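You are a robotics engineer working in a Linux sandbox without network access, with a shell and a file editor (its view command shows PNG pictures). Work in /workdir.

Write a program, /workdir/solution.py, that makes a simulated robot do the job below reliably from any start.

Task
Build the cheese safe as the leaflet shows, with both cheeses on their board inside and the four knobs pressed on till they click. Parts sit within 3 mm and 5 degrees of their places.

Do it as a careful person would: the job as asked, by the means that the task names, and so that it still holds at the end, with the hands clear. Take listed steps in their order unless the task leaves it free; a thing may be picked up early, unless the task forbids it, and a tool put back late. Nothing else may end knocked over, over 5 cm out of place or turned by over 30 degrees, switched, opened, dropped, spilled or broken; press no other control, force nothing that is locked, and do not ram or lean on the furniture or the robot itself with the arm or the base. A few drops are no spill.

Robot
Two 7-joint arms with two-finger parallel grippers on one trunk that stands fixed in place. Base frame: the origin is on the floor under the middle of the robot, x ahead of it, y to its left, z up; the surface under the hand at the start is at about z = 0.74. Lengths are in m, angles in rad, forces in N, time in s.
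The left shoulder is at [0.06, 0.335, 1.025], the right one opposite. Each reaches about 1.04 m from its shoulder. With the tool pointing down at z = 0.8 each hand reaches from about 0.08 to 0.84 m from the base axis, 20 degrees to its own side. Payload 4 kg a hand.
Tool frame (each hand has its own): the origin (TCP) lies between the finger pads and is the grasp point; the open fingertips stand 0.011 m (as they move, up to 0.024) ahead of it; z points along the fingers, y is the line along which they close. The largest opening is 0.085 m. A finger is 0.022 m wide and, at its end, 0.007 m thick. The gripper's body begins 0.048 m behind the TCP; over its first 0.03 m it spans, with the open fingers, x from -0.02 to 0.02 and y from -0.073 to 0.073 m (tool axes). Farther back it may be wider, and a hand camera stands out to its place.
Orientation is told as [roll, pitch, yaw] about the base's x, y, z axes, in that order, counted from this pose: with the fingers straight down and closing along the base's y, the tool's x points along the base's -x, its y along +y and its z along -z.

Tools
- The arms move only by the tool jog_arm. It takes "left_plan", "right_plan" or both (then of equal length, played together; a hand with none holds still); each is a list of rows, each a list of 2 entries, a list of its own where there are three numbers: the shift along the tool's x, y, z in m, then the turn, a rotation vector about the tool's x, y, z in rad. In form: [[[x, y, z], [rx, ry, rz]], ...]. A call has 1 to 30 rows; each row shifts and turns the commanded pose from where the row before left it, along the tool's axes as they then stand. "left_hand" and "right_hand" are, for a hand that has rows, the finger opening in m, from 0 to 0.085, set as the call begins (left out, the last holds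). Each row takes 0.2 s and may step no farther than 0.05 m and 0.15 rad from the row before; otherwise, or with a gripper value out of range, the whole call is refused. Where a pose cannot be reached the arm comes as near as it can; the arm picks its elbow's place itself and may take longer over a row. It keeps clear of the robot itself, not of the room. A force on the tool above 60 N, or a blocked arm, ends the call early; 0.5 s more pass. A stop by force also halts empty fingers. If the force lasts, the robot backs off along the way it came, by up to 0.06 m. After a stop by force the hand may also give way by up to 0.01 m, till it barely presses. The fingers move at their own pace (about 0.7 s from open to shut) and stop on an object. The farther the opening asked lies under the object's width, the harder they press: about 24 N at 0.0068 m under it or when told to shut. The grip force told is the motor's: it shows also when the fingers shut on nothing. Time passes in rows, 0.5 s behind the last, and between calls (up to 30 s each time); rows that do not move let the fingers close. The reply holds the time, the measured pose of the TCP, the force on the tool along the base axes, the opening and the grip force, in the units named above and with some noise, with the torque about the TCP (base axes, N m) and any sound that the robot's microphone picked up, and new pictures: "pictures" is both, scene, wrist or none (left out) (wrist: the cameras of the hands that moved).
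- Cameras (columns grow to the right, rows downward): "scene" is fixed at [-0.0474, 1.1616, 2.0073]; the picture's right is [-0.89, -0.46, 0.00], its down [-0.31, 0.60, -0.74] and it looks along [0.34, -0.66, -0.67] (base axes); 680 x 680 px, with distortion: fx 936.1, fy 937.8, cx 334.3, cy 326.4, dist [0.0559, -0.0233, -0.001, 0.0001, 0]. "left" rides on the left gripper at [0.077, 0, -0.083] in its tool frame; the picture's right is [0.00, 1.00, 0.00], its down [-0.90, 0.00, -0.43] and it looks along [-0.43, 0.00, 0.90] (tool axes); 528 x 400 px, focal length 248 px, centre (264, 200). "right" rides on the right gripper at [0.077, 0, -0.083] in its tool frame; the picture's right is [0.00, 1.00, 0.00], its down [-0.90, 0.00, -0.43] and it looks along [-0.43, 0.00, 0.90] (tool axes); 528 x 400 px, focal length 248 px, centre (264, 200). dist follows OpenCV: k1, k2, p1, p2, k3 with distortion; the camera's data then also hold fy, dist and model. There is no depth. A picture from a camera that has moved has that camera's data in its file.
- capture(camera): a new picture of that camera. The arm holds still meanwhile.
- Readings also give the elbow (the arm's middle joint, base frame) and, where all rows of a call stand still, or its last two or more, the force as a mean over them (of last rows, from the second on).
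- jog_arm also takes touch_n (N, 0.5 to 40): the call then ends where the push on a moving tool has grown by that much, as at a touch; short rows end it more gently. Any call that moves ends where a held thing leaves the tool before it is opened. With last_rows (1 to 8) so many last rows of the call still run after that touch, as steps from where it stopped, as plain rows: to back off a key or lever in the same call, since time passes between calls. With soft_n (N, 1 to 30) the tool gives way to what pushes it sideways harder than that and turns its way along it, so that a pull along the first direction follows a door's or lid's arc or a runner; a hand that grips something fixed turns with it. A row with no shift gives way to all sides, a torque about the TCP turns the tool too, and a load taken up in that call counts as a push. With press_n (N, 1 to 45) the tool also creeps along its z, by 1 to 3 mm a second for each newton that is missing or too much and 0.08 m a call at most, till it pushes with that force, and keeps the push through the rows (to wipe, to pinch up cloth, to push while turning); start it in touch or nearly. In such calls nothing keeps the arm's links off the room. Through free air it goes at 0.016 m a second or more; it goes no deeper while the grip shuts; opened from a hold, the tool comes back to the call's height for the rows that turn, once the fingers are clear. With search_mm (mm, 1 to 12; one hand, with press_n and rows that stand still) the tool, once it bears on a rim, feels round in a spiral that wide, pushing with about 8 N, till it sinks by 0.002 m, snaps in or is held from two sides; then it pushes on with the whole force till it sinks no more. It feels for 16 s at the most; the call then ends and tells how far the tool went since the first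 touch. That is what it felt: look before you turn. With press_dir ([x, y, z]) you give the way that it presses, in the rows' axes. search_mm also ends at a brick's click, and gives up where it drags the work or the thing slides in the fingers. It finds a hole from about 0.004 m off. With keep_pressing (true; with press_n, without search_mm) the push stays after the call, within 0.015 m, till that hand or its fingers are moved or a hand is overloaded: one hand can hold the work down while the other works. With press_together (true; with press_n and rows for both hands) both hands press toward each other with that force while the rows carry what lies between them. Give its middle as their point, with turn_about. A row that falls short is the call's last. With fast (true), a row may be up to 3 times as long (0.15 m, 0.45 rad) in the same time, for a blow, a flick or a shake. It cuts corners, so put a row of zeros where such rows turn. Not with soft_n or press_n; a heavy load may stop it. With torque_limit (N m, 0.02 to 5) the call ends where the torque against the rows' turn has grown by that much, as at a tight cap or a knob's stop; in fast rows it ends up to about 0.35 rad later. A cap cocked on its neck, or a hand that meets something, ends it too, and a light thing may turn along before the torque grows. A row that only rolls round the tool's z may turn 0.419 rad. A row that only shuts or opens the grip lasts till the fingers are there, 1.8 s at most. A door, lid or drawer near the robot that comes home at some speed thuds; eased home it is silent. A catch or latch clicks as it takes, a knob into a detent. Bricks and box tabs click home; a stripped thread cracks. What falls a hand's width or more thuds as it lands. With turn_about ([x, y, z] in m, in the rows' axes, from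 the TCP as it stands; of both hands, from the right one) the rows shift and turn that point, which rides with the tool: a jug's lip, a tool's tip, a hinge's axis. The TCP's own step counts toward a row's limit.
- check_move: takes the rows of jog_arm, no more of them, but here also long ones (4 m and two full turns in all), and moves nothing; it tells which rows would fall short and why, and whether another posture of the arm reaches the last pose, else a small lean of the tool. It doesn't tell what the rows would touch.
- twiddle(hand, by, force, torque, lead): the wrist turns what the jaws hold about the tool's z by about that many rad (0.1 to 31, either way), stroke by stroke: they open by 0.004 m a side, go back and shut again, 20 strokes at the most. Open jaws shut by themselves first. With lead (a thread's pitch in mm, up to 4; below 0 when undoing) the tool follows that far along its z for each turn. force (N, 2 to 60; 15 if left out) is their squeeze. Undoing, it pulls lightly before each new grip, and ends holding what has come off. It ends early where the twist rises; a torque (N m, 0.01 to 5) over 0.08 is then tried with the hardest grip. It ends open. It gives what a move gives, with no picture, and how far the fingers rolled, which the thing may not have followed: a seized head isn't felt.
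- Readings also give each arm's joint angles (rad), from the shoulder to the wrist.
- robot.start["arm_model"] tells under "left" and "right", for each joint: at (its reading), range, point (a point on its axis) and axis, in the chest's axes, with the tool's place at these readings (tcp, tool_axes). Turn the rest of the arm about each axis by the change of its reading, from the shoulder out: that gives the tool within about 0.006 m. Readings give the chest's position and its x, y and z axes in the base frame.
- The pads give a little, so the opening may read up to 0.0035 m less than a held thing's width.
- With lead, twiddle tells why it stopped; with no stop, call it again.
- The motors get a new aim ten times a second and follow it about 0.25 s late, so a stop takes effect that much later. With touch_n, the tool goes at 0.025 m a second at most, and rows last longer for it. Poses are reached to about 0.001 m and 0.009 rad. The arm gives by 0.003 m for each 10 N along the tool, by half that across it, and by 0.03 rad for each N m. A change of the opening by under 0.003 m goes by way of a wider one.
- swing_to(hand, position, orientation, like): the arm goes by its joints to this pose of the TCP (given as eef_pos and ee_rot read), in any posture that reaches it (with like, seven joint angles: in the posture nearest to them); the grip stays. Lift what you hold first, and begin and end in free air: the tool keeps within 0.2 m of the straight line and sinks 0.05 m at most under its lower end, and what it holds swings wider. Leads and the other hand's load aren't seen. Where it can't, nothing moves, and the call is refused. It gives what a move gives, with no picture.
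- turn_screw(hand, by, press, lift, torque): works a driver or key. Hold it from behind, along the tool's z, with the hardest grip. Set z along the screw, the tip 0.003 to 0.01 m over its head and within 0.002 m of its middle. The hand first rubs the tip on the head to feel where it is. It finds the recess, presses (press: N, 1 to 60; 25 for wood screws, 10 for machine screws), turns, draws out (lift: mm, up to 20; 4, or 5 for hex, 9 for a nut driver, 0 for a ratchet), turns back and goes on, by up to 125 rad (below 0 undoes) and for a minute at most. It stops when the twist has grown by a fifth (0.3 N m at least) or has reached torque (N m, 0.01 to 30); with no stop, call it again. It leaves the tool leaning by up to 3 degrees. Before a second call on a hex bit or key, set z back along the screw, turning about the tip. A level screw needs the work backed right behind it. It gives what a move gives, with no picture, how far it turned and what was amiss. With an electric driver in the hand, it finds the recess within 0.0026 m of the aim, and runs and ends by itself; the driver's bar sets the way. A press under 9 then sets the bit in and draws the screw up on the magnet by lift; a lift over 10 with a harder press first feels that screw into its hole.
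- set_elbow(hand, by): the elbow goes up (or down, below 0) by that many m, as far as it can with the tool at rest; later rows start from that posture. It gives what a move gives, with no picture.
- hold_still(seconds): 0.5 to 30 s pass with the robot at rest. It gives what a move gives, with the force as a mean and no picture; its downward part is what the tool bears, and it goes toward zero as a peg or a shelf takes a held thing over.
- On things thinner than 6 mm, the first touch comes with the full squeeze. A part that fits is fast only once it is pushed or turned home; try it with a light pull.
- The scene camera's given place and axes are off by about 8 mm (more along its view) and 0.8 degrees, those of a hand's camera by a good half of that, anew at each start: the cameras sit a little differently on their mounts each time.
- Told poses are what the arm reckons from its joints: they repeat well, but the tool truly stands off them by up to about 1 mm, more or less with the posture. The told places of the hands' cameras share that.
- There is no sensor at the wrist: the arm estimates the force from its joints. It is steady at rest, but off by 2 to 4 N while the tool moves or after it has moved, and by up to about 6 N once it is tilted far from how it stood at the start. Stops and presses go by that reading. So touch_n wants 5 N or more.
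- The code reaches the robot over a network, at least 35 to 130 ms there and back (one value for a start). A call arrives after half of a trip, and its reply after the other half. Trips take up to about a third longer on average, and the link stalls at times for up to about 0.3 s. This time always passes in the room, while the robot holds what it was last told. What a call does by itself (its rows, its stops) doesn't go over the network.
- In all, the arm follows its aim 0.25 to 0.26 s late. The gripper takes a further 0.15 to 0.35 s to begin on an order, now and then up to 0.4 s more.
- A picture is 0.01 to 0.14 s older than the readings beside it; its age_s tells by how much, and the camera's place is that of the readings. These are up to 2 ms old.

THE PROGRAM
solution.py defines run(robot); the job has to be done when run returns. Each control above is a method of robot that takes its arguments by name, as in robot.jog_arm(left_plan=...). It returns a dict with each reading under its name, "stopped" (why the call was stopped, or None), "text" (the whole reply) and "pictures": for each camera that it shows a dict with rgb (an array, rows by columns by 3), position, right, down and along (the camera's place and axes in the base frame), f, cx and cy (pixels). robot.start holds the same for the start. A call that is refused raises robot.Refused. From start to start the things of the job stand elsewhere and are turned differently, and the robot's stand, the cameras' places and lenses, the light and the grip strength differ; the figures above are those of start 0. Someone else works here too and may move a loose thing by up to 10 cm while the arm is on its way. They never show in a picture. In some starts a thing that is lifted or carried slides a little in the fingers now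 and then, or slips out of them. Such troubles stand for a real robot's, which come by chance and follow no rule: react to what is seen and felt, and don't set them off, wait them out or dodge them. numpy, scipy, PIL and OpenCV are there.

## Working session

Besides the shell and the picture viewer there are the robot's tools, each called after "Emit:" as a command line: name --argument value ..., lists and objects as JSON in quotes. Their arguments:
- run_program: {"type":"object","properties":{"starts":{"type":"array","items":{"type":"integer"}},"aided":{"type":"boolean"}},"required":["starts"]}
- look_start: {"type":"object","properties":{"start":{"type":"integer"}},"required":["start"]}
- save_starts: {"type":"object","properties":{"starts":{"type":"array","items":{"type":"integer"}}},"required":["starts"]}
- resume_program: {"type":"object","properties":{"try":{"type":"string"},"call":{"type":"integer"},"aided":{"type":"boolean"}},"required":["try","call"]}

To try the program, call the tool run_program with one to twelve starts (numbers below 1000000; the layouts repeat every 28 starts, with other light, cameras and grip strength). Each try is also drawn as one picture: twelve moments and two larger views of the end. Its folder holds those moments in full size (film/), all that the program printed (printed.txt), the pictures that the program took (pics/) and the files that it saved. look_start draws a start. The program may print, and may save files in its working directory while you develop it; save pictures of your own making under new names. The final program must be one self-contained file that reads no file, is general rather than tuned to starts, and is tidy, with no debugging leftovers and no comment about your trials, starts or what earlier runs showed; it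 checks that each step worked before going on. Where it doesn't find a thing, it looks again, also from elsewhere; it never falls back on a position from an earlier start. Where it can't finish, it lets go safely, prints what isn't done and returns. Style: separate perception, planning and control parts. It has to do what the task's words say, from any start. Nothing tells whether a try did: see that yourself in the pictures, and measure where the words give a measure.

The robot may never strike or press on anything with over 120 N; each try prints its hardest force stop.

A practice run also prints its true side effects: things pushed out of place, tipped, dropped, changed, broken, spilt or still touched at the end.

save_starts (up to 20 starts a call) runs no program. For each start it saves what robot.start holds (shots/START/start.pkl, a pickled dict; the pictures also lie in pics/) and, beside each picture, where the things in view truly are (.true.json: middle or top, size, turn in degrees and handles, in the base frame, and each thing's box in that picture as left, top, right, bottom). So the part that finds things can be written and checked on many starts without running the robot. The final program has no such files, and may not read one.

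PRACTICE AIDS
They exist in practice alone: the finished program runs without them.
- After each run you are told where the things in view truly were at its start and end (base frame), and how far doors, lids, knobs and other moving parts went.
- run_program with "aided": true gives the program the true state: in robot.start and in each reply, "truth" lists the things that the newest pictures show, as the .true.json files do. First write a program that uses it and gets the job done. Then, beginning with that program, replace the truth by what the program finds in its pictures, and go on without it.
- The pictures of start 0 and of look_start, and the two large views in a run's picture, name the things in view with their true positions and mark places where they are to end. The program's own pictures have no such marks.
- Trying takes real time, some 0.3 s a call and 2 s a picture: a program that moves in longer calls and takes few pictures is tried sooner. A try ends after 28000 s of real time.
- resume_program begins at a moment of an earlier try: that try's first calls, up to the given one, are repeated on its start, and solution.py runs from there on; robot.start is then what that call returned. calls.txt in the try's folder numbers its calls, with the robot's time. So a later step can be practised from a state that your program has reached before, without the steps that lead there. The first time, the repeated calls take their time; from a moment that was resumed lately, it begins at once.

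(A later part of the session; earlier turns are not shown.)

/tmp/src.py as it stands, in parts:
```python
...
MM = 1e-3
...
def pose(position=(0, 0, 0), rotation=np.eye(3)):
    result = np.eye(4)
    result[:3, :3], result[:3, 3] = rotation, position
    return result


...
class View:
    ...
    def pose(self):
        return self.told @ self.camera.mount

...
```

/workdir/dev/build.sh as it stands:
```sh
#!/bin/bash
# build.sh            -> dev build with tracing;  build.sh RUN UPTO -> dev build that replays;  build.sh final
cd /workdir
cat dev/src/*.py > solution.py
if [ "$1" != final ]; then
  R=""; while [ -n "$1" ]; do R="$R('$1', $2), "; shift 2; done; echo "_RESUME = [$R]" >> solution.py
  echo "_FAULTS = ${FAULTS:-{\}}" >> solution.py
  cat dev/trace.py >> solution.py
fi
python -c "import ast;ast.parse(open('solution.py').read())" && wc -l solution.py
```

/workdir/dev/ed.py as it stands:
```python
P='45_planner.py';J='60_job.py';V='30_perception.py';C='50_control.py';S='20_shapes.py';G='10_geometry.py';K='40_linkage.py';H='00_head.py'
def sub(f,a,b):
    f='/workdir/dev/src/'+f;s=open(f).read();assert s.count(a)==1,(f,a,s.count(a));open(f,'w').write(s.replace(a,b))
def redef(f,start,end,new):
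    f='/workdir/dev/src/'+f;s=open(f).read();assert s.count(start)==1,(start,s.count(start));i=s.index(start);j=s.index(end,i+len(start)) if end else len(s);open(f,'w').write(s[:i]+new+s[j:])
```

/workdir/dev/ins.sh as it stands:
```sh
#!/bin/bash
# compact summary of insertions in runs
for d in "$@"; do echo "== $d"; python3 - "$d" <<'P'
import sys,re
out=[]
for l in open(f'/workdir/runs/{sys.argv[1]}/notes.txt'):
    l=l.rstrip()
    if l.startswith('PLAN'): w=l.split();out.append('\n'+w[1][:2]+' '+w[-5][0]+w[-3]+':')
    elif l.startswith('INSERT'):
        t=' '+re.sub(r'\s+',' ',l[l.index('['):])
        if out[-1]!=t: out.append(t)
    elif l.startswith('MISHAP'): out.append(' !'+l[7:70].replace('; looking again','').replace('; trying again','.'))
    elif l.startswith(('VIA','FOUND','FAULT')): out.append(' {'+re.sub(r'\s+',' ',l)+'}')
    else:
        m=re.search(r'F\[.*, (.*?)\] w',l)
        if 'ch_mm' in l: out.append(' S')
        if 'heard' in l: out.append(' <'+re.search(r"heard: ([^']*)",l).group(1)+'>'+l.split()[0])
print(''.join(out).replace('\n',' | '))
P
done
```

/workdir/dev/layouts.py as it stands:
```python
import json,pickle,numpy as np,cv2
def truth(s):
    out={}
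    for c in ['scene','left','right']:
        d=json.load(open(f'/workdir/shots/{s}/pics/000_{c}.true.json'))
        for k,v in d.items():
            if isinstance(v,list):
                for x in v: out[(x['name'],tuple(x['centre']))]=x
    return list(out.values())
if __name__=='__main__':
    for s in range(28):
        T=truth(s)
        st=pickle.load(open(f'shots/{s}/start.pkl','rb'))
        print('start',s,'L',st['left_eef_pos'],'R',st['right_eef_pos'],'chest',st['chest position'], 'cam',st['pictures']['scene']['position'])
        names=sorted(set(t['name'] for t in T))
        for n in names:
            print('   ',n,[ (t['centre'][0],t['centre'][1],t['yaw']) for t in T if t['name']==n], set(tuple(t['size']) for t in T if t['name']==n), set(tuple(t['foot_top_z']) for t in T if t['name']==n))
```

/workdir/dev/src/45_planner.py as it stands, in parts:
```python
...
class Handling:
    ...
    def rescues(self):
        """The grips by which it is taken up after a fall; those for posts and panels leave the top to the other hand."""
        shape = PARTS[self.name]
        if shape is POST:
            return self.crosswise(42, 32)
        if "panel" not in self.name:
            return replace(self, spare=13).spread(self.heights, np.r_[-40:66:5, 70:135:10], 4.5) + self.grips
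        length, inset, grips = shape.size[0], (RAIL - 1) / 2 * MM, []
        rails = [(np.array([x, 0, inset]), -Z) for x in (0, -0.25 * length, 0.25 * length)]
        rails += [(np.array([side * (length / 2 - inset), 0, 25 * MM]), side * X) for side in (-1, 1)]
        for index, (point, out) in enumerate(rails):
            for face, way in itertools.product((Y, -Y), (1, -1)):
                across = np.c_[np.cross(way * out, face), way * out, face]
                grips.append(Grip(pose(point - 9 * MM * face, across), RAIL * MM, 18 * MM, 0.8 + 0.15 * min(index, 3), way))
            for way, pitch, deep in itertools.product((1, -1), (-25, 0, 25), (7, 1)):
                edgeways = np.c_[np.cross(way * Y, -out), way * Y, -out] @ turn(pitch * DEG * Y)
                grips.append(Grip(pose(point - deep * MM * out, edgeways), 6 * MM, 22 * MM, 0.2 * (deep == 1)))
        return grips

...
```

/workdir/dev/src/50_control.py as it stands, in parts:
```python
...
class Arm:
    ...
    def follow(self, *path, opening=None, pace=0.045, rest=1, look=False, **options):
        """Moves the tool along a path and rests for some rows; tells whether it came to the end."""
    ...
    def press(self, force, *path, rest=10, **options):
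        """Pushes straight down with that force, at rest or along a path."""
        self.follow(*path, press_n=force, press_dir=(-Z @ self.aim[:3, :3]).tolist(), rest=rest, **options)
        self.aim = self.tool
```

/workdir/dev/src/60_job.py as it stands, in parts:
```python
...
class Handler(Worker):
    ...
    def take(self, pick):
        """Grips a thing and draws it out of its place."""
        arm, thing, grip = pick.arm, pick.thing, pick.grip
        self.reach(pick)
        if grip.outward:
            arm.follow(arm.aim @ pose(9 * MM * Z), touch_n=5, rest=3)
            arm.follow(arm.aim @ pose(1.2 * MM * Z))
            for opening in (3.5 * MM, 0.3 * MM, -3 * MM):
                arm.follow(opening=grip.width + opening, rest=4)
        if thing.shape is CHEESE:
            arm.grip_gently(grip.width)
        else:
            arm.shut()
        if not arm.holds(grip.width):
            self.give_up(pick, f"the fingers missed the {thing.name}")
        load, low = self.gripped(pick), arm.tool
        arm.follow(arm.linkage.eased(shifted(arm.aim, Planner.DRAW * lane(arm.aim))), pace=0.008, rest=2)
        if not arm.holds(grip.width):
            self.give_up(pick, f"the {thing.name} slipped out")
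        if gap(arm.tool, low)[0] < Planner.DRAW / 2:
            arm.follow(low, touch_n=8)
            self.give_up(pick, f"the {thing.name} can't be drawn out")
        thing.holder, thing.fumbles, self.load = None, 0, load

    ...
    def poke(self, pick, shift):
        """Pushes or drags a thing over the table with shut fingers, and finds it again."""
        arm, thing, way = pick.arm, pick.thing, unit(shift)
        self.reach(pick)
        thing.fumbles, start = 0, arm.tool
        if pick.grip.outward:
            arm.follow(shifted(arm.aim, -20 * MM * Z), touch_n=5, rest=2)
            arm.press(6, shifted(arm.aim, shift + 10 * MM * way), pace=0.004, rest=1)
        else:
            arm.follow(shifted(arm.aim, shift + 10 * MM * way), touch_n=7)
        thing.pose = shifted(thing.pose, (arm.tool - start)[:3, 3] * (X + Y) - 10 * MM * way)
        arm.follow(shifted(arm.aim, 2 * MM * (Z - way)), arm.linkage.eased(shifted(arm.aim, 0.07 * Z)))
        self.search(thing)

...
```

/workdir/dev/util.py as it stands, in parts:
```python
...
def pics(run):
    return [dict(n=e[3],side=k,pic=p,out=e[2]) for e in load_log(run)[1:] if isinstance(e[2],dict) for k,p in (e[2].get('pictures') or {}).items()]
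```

```bash
cd /workdir/dev; grep -n "^FOUND long" -B2 -A2 ../runs/029_start162/notes.txt | cut -c1-140; sed -n 1,60p ../runs/029_start162/notes.txt | sed -n '/PLAN cheese/,$p' | cut -c1-170 | head -24; grep -n "slipped" -B12 ../runs/029_start162/notes.txt | cut -c1-170 | tail -30
```

```text
581-248 jog r t745 r7 p[0.5737, -0.1821, 0.9728] F[-1.2, -0.9, 0.0] w0.0853 g0.1 q3 1.05 _hand=0.085  
582-249 jog r t746 r2 p[0.5738, -0.182, 0.973] F[-1.4, -1.0, -0.6] w0.0853 g0.1 q3 1.05 uch_n=12 wrist  
583:FOUND long panel True [ 0.628 -0.158  0.778] tilt 30 fallen True holder None
584-MISHAP ^^^^^^^^^^^^^^^^^^
585-  File "solution.py", line 1646, in handover
PLAN cheese right pitch 0 cost 0.07h14
31 jog r t160 r7 p[0.5839, -0.0407, 0.9918] F[-1.3, -1.6, -1.9] w0.0685 g0.3 q3 0.66   
32 swi r t163 r0 p[0.4686, -0.2962, 0.9919] F[0.2, -1.2, 1.3] w0.068 g0.0 q3 0.00   
33 jog r t165 r7 p[0.4688, -0.2959, 0.9906] F[0.6, -1.4, 0.8] w0.0668 g0.1 q3 0.00 _hand=0.0665  
34 jog r t172 r6 p[0.4683, -0.2958, 0.8174] F[0.0, -2.1, 0.2] w0.0668 g0.1 q3 0.00 uch_n=12 wrist  
     fit cheese+0 v1 0.67/91 d[ 1.2 -0.6  0.5] r[-0. -0.  0.]
61-     fit cheese+0 v1 0.67/91 d[ 1.2 -0.6  0.6] r[-0. -0.  0.]
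62-35 jog r t173 r1 p[0.4696, -0.2961, 0.7975] F[-0.5, -1.9, -0.2] w0.0668 g0.1 q3 0.00   
63-36 jog r t175 r2 p[0.4697, -0.2959, 0.7667] F[-0.8, -1.7, -0.2] w0.0668 g0.1 q3 0.00 uch_n=10 wrist  
64-     fit cheese+0 v1 0.70/100 d[-0.4 -0.   0.9] r[-0. -0.  0.]
65-     fit cheese+0 v1 0.70/100 d[-0.4 -0.   0.9] r[-0. -0.  0.]
66-37 jog r t177 r4 p[0.4697, -0.2959, 0.7669] F[-0.4, -1.6, 0.4] w0.0443 g2.2 q3 0.00 _hand=0.043  
67-38 jog r t178 r4 p[0.4697, -0.2959, 0.7669] F[-0.3, -1.5, 0.4] w0.0443 g2.3 q3 0.00 _hand=0.0427  
68-39 jog r t180 r4 p[0.4697, -0.2959, 0.7669] F[-0.4, -1.6, 0.5] w0.0443 g2.3 q3 0.00 _hand=0.0424  
69-40 jog r t181 r4 p[0.4697, -0.2959, 0.7669] F[-0.5, -1.5, 0.5] w0.0443 g2.0 q3 0.00 _hand=0.0421  
70-41 jog r t183 r4 p[0.4697, -0.2959, 0.767] F[-0.6, -1.6, 0.3] w0.0443 g4.8 q3 0.00 _hand=0.0418  
71-42 jog r t185 r6 p[0.4698, -0.2964, 0.7915] F[0.0, -0.3, -1.1] w0.0424 g0.0 q3 0.00  stopped in row 6 (right hand): the held thing left the tool 
72-43 hol r t187 r0 p[0.4698, -0.2964, 0.7916] F[-0.1, -0.2, -1.2] w0.0424 g0.0 q3 0.00 conds=0.8  
73:MISHAP the cheese slipped out; looking again
--
86-54 jog r t234 r18 p[0.6832, -0.4527, 0.9367] F[-1.0, -1.3, 0.2] w0.0664 g0.1 q3 -0.37 _hand=0.0665  
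87-55 jog r t240 r4 p[0.6833, -0.4527, 0.8169] F[0.5, -0.8, 1.6] w0.0664 g0.1 q3 -0.33 uch_n=12 wrist  
88-     fit cheese+0 v1 0.61/94 d[0.1 0.4 0.6] r[-0. -0.  0.]
89-     fit cheese+0 v1 0.61/94 d[0.1 0.4 0.6] r[-0. -0.  0.]
90-56 jog r t240 r1 p[0.6832, -0.4527, 0.7985] F[-0.8, -2.0, 1.2] w0.0664 g0.0 q3 -0.35   
91-57 jog r t242 r2 p[0.6837, -0.4525, 0.7669] F[-0.1, 0.1, 0.9] w0.0664 g0.1 q3 -0.33 uch_n=10 wrist  
92-     fit cheese+0 v1 0.64/96 d[-0.2  0.1  0.9] r[0. 0. 0.]
93-     fit cheese+0 v1 0.64/96 d[-0.2  0.1  0.9] r[0. 0. 0.]
94-58 jog r t244 r4 p[0.6837, -0.4525, 0.7671] F[0.0, -0.1, 0.9] w0.0443 g1.4 q3 -0.33 _hand=0.043  
95-59 jog r t246 r4 p[0.6837, -0.4525, 0.7671] F[0.2, -0.1, 1.0] w0.0443 g1.7 q3 -0.33 _hand=0.0427  
96-60 jog r t247 r4 p[0.6837, -0.4525, 0.7672] F[0.0, -0.2, 0.7] w0.0443 g3.0 q3 -0.33 _hand=0.0424  
97-61 jog r t249 r6 p[0.6833, -0.4524, 0.7918] F[-0.4, -1.4, -1.0] w0.042 g0.1 q3 -0.34   
98:MISHAP the cheese slipped out; looking again
```

```bash
cd /workdir/dev; FAULTS='{"random":[2,1,7,16]}' ./build.sh 029_start159 202 029_start156 176 029_start158 175 029_start162 249
```

```text
2641 solution.py
```

Emit:
resume_program --try "029_start159" --call 202 --aided true

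```text
start 159: the program ran to its end; ended at 2395 s after 498 calls; force stops 0; side effects: none; picture: runs/031_start159/film.png
truly, at the start (base frame, m): cheese safe base middle [0.561, -0.161, 0.757], turned -78.0 degrees; corner post middle [0.506, 0.17, 0.811], turned -84.0 degrees; corner post middle [0.511, 0.121, 0.811], turned -84.0 degrees; corner post middle [0.517, 0.071, 0.811], turned -84.0 degrees; corner post middle [0.522, 0.021, 0.811], turned -84.0 degrees; short gauze panel middle [0.705, -0.371, 0.792], turned -90.0 degrees; short gauze panel middle [0.745, -0.371, 0.792], turned -90.0 degrees; long gauze panel middle [0.785, -0.371, 0.792], turned -90.0 degrees; long gauze panel middle [0.825, -0.37, 0.792], turned -90.0 degrees; cheese board middle [0.727, -0.556, 0.758], turned 71.0 degrees; small goat cheese middle [0.893, -0.439, 0.755], turned -25.0 degrees; small goat cheese middle [0.603, -0.551, 0.755], turned -111.0 degrees; cheese safe roof middle [0.74, 0.11, 0.761], turned 112.0 degrees; wooden knob middle [0.64, 0.374, 0.753], turned -168.0 degrees; wooden knob middle [0.758, 0.321, 0.753], turned -28.0 degrees; wooden knob middle [0.588, 0.296, 0.753], turned 173.0 degrees
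truly, at the end (base frame, m): cheese safe base middle [0.561, -0.161, 0.757], turned -78.0 degrees; corner post middle [0.491, -0.094, 0.817], turned -78.0 degrees; corner post middle [0.523, -0.251, 0.816], turned 12.0 degrees; short gauze panel middle [0.579, -0.239, 0.813], turned 12.0 degrees; long gauze panel middle [0.507, -0.173, 0.813], turned -78.0 degrees; cheese board middle [0.562, -0.161, 0.787], turned 102.0 degrees; small goat cheese middle [0.568, -0.193, 0.793], turned -9.0 degrees; cheese safe roof middle [0.562, -0.161, 0.88], turned 102.0 degrees; wooden knob middle [0.491, -0.095, 0.882], turned 128.0 degrees; wooden knob middle [0.6, -0.071, 0.882], turned -46.0 degrees; wooden knob middle [0.523, -0.251, 0.882], turned 125.0 degrees; wooden knob middle [0.633, -0.227, 0.882], turned -95.0 degrees
179 the long panel fell out of the fingers; looking again
216 the long panel slipped out; looking again
240 the fingers missed the long panel; looking again
287 the fingers missed the long panel; looking again
331 the fingers missed the long panel; looking again
374 the fingers missed the long panel; looking again
398 the fingers missed the long panel; looking again
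444 the fingers missed the long panel; looking again
515 the long panel needs a closer look; looking again
580 the knob fell out of the fingers; looking again
614 the knob isn't to be made out in the hand; trying again
618 the knob isn't to be made out in the hand; trying again
628 the knob needs a closer look; looking again
700 the cheese safe is built
700 calls 700 real 1135 cpu 305
```

```bash
cd /workdir/dev; ./ins.sh 031_start159 | cut -c400-3500; sed -n '/^203 /,/^217 /p' ../runs/031_start159/notes.txt | cut -c1-170
```

```text
LT drop at 22/28} !the long panel fell out of the fingers {FOUND long panel True [0.619 0.025 0.756] tilt 83 fallen True holder None} {FOUND long panel True [0.618 0.024 0.756] tilt 83 fallen True holder None} | lo r0: {VIA base [ 0.616 -0.15 0.769] tilt 0.0 giver left pitch 0 cost 0.97h5 pinch -1 at [0.54 0.14 0.83]} !the long panel slipped out {FOUND long panel True [0.618 0.025 0.756] tilt 83 fallen True holder None} | lo r0: {VIA base [ 0.616 -0.15 0.769] tilt 0.0 giver left pitch 0 cost 1.05h5 pinch 1 at [0.54 0.14 0.83]} !the fingers missed the long panel {FOUND long panel True [0.612 0.02 0.758] tilt 69 fallen True holder None} {VIA poke long panel right [0. 0.03 0. ]} {FOUND long panel True [0.616 0.03 0.756] tilt 83 fallen True holder None} | lo r0: {VIA base [ 0.616 -0.15 0.769] tilt 0.0 giver left pitch 0 cost 1.19h5 pinch -1 at [0.56 0.14 0.84]} !the fingers missed the long panel {FOUND long panel True [0.614 0.026 0.757] tilt 82 fallen True holder None} | lo r0: {VIA base [ 0.616 -0.149 0.77 ] tilt 0.0 giver left pitch 0 cost 1.27h5 pinch 1 at [0.56 0.14 0.84]} !the fingers missed the long panel {FOUND long panel True [0.613 0.025 0.757] tilt 82 fallen True holder None} {VIA poke long panel left [0. 0.03 0. ]} {FOUND long panel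 True [0.616 0.035 0.756] tilt 83 fallen True holder None} | lo r0: {VIA base [ 0.616 -0.15 0.769] tilt 0.0 giver left pitch 0 cost 1.28h5 pinch -1 at [0.54 0.14 0.83]} !the fingers missed the long panel {FOUND long panel True [0.61 0.033 0.756] tilt 82 fallen True holder None} | lo r0: {VIA base [ 0.616 -0.15 0.769] tilt 0.0 giver left pitch 0 cost 1.35h5 pinch 1 at [0.54 0.14 0.83]} !the fingers missed the long panel {FOUND long panel True [0.608 0.031 0.758] tilt 70 fallen True holder None} {VIA poke long panel left [0.005 0.019 0. ]} {FOUND long panel True [0.611 0.036 0.756] tilt 81 fallen True holder None} | lo r0: {VIA base [ 0.616 -0.15 0.769] tilt 0.0 giver left pitch 0 cost 1.35h5 pinch 1 at [0.54 0.14 0.83]} !the fingers missed the long panel {FOUND long panel True [0.611 0.035 0.756] tilt 82 fallen True holder None} | lo r0: {VIA base [ 0.616 -0.149 0.77 ] tilt 0.0 giver left pitch 0 cost 1.45h5 pinch -1 at [0.52 0.14 0.83]} [ 0.4 -0.2 1.3] !the long panel needs a closer look {FOUND long panel True [ 0.616 -0.15 0.813] tilt 0 fallen False holder base} | lo r-5: [0.1 0.2 0.6] | ro l5: [ 0.5 -0.9 1.5] | kn r5: {FAULT drop at 3/23} !the knob fell out of the fingers {FOUND knob True [0.562 0.153 0.752] tilt 89 fallen True holder None} {FOUND knob True [0.562 0.153 0.751] tilt 89 fallen True holder None} | kn l65: {VIA None [0.61 0.06 0.741] tilt 0.0} !the knob isn't to be made out in the hand. !the knob isn't to be made out in the hand. [ 0.2 -0.9 0.5] !the knob needs a closer look {FOUND knob True [0.619 0.067 0.753] tilt 0 fallen False holder None} | kn r0: <snap>653 [1. 0.8 0.7] | kn l0: <snap>670 [ 0.1 -0.1 0.8] | kn l10: <snap>683 [-0.7 -0.4 0.6] | kn l0: <snap>696 [-0.5 0.2 -0. ] !the cheese safe is built
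203 jog l t644 r28 p[0.659, 0.0598, 0.972] F[-1.6, -3.2, -0.2] w0.018 g0.1 q3 -0.50 _hand=0.018  
204 jog l t650 r5 p[0.6589, 0.0602, 0.8148] F[-1.8, -2.6, 0.5] w0.018 g0.0 q3 -0.46 uch_n=12 wrist  
     fit long panel+0 v1 0.78/170 d[0.8 0.1 0.1] r[-0. -1.  2.]
     fit long panel+0 v1 0.78/170 d[0.8 0.1 0.1] r[-0. -2.  2.]
205 jog l t652 r1 p[0.6567, 0.056, 0.7965] F[-1.8, -2.2, -1.2] w0.018 g0.0 q3 -0.52   
206 jog l t654 r2 p[0.653, 0.0533, 0.7794] F[-2.5, -2.9, 0.2] w0.018 g0.1 q3 -0.51 uch_n=10 wrist  
     fit long panel+0 v1 0.72/158 d[0.2 0.1 0.2] r[ 0. -2. -4.]
     fit long panel+0 v1 0.72/158 d[0.3 0.1 0.2] r[-0. -3. -5.]
207 jog l t655 r4 p[0.651, 0.0524, 0.7706] F[-1.0, -2.0, 0.6] w0.018 g0.1 q3 -0.51 uch_n=5  
208 jog l t657 r2 p[0.6507, 0.0526, 0.7703] F[-0.4, -2.7, 4.2] w0.018 g0.1 q3 -0.51   
209 jog l t658 r4 p[0.6503, 0.0521, 0.7704] F[-1.0, -2.3, 4.7] w0.0152 g1.2 q3 -0.51 _hand=0.0145  
210 jog l t660 r4 p[0.6507, 0.0517, 0.77] F[-0.8, -2.3, 4.1] w0.0112 g0.6 q3 -0.51 _hand=0.0113  
211 jog l t662 r4 p[0.6507, 0.0521, 0.7702] F[-0.8, -1.8, 4.0] w0.0085 g4.0 q3 -0.51 _hand=0.008  
212 jog l t668 r6 p[0.6506, 0.0522, 0.7702] F[-1.0, -1.5, 4.2] w0.0085 g4.9 q3 -0.51 _hand=0  
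213 jog l t669 r6 p[0.6532, 0.055, 0.7824] F[-0.6, -1.5, 0.8] w0.0 g33.7 q3 -0.50  stopped in row 4 (left hand): the held thing left the tool 
214 hol r t671 r0 p[0.3597, -0.56, 1.0797] F[1.5, -0.5, -1.4] w0.0853 g0.0 q3 -0.00 conds=0.8  
215 jog l t673 r5 p[0.6532, 0.055, 0.7826] F[-0.7, -1.1, 0.1] w0.018 g0.1 q3 -0.50 _hand=0.018  
216 jog l t674 r3 p[0.662, 0.0632, 0.8309] F[-1.0, -3.8, -0.8] w0.018 g0.1 q3 -0.50   
MISHAP the long panel slipped out; looking again
217 jog l t676 r8 p[0.6616, 0.0641, 0.9904] F[-1.8, -1.3, -1.1] w0.018 g0.0 q3 -0.51   
```

```bash
cd /workdir/dev; cat > t_v.py <<'E'
import sys
from lib import *
run=sys.argv[1]; ns=list(map(int,sys.argv[2:]))
P={s['n']:s for s in pics(run)}
ims=[(255*(P[n]['pic']['rgb']/255)**0.7).astype(np.uint8) for n in ns]
for n,im in zip(ns,ims): cv2.putText(im,str(n),(5,20),0,0.7,(255,0,0),2)
while len(ims)%2: ims.append(np.zeros_like(ims[0]))
im=np.vstack([np.hstack(ims[i:i+2]) for i in range(0,len(ims),2)])
cv2.imwrite('a.png',im[...,::-1])
E
sed -n '/^VIA poke/,+14p' ../runs/031_start159/notes.txt | cut -c1-150 | head -16; python t_v.py 031_start159 200 202 204 206
```

```text
VIA poke long panel right [0.   0.03 0.  ]
253 jog l t810 r1 p[0.5851, 0.063, 0.9909] F[-1.1, -0.9, -1.1] w0.0853 g0.2 q3 0.12   
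254 swi l t819 r0 p[0.3604, 0.56, 1.08] F[-1.3, -1.8, -0.1] w0.0853 g0.1 q3 0.04   
255 jog r t824 r20 p[0.6166, 0.0416, 1.0804] F[0.5, -1.4, 2.3] w0.0027 g0.1 q3 -0.44 _hand=0.002  
256 jog r t835 r7 p[0.6168, 0.0416, 0.8417] F[0.2, -2.3, 2.6] w0.0027 g0.0 q3 -0.43 uch_n=12 wrist  
     fit long panel+0 v1 0.85/124 d[-0.2 -0.7 -0.7] r[ 1. -2.  5.]
     fit long panel+0 v1 0.85/124 d[-0.2 -1.  -0.8] r[-4. -2.  6.]
257 jog r t836 r1 p[0.616, 0.0445, 0.8226] F[0.8, -1.8, 2.0] w0.0027 g0.1 q3 -0.42   
258 jog r t838 r2 p[0.6127, 0.0467, 0.7887] F[0.3, -1.0, 2.6] w0.0027 g0.0 q3 -0.41 uch_n=10 wrist  
     fit long panel+0 v1 0.82/120 d[-0.1  0.1  0.2] r[ 3.  1. -5.]
     fit long panel+0 v1 0.81/120 d[-0.2  0.4  0.2] r[10.  1. -8.]
259 jog r t839 r3 p[0.6137, 0.0472, 0.7794] F[0.3, -0.9, 3.3] w0.0027 g0.0 q3 -0.41 uch_n=5 stopped in row 1 (right hand): TOUCH 
260 jog r t842 r12 p[0.6137, 0.0866, 0.7734] F[0.4, -3.6, 6.0] w0.0027 g0.0 q3 -0.40 ess_n=6  
261 jog r t844 r4 p[0.6128, 0.0866, 0.8405] F[-0.1, -1.3, 1.0] w0.0013 g0.0 q3 -0.40   
262 jog r t846 r8 p[0.6135, 0.0863, 0.9884] F[0.9, -0.7, 2.2] w0.0013 g0.1 q3 -0.40   
VIA poke long panel left [0.   0.03 0.  ]
```

View /workdir/dev/a.png

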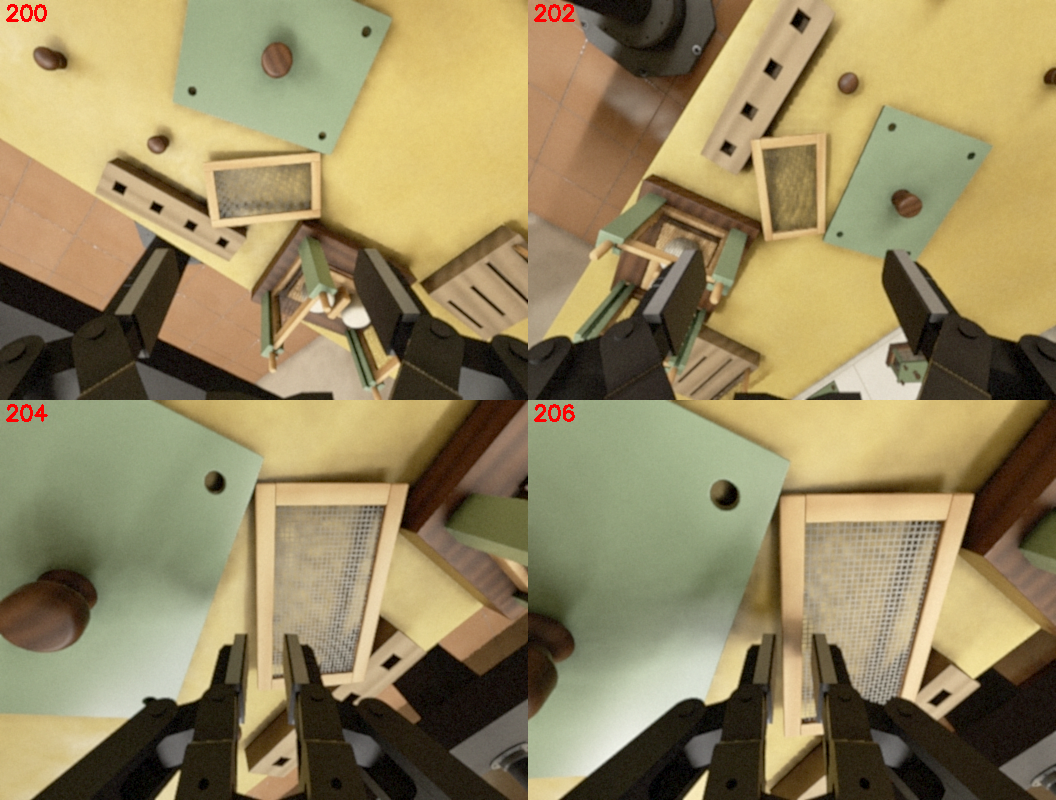

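```bash
cd /workdir/dev; cat > e1.py <<'E'
from ed import *
sub(J,"arm.follow(arm.aim @ pose(9 * MM * Z), touch_n=5, rest=3)","arm.follow(arm.aim @ pose(13 * MM * Z), touch_n=5, rest=3)")
sub(J,"arm.press(6, shifted","arm.press(9, shifted")
sub(P,"for x in (0, -0.25 * length, 0.25 * length)]","for x in np.array([0, -0.18, 0.18, -0.32, 0.32]) * length]")
sub(P,"0.8 + 0.15 * min(index, 3), way))","0.8 + 0.08 * min(index, 5), way))")
E
python e1.py; ./build.sh
```

```text
2641 solution.py
```

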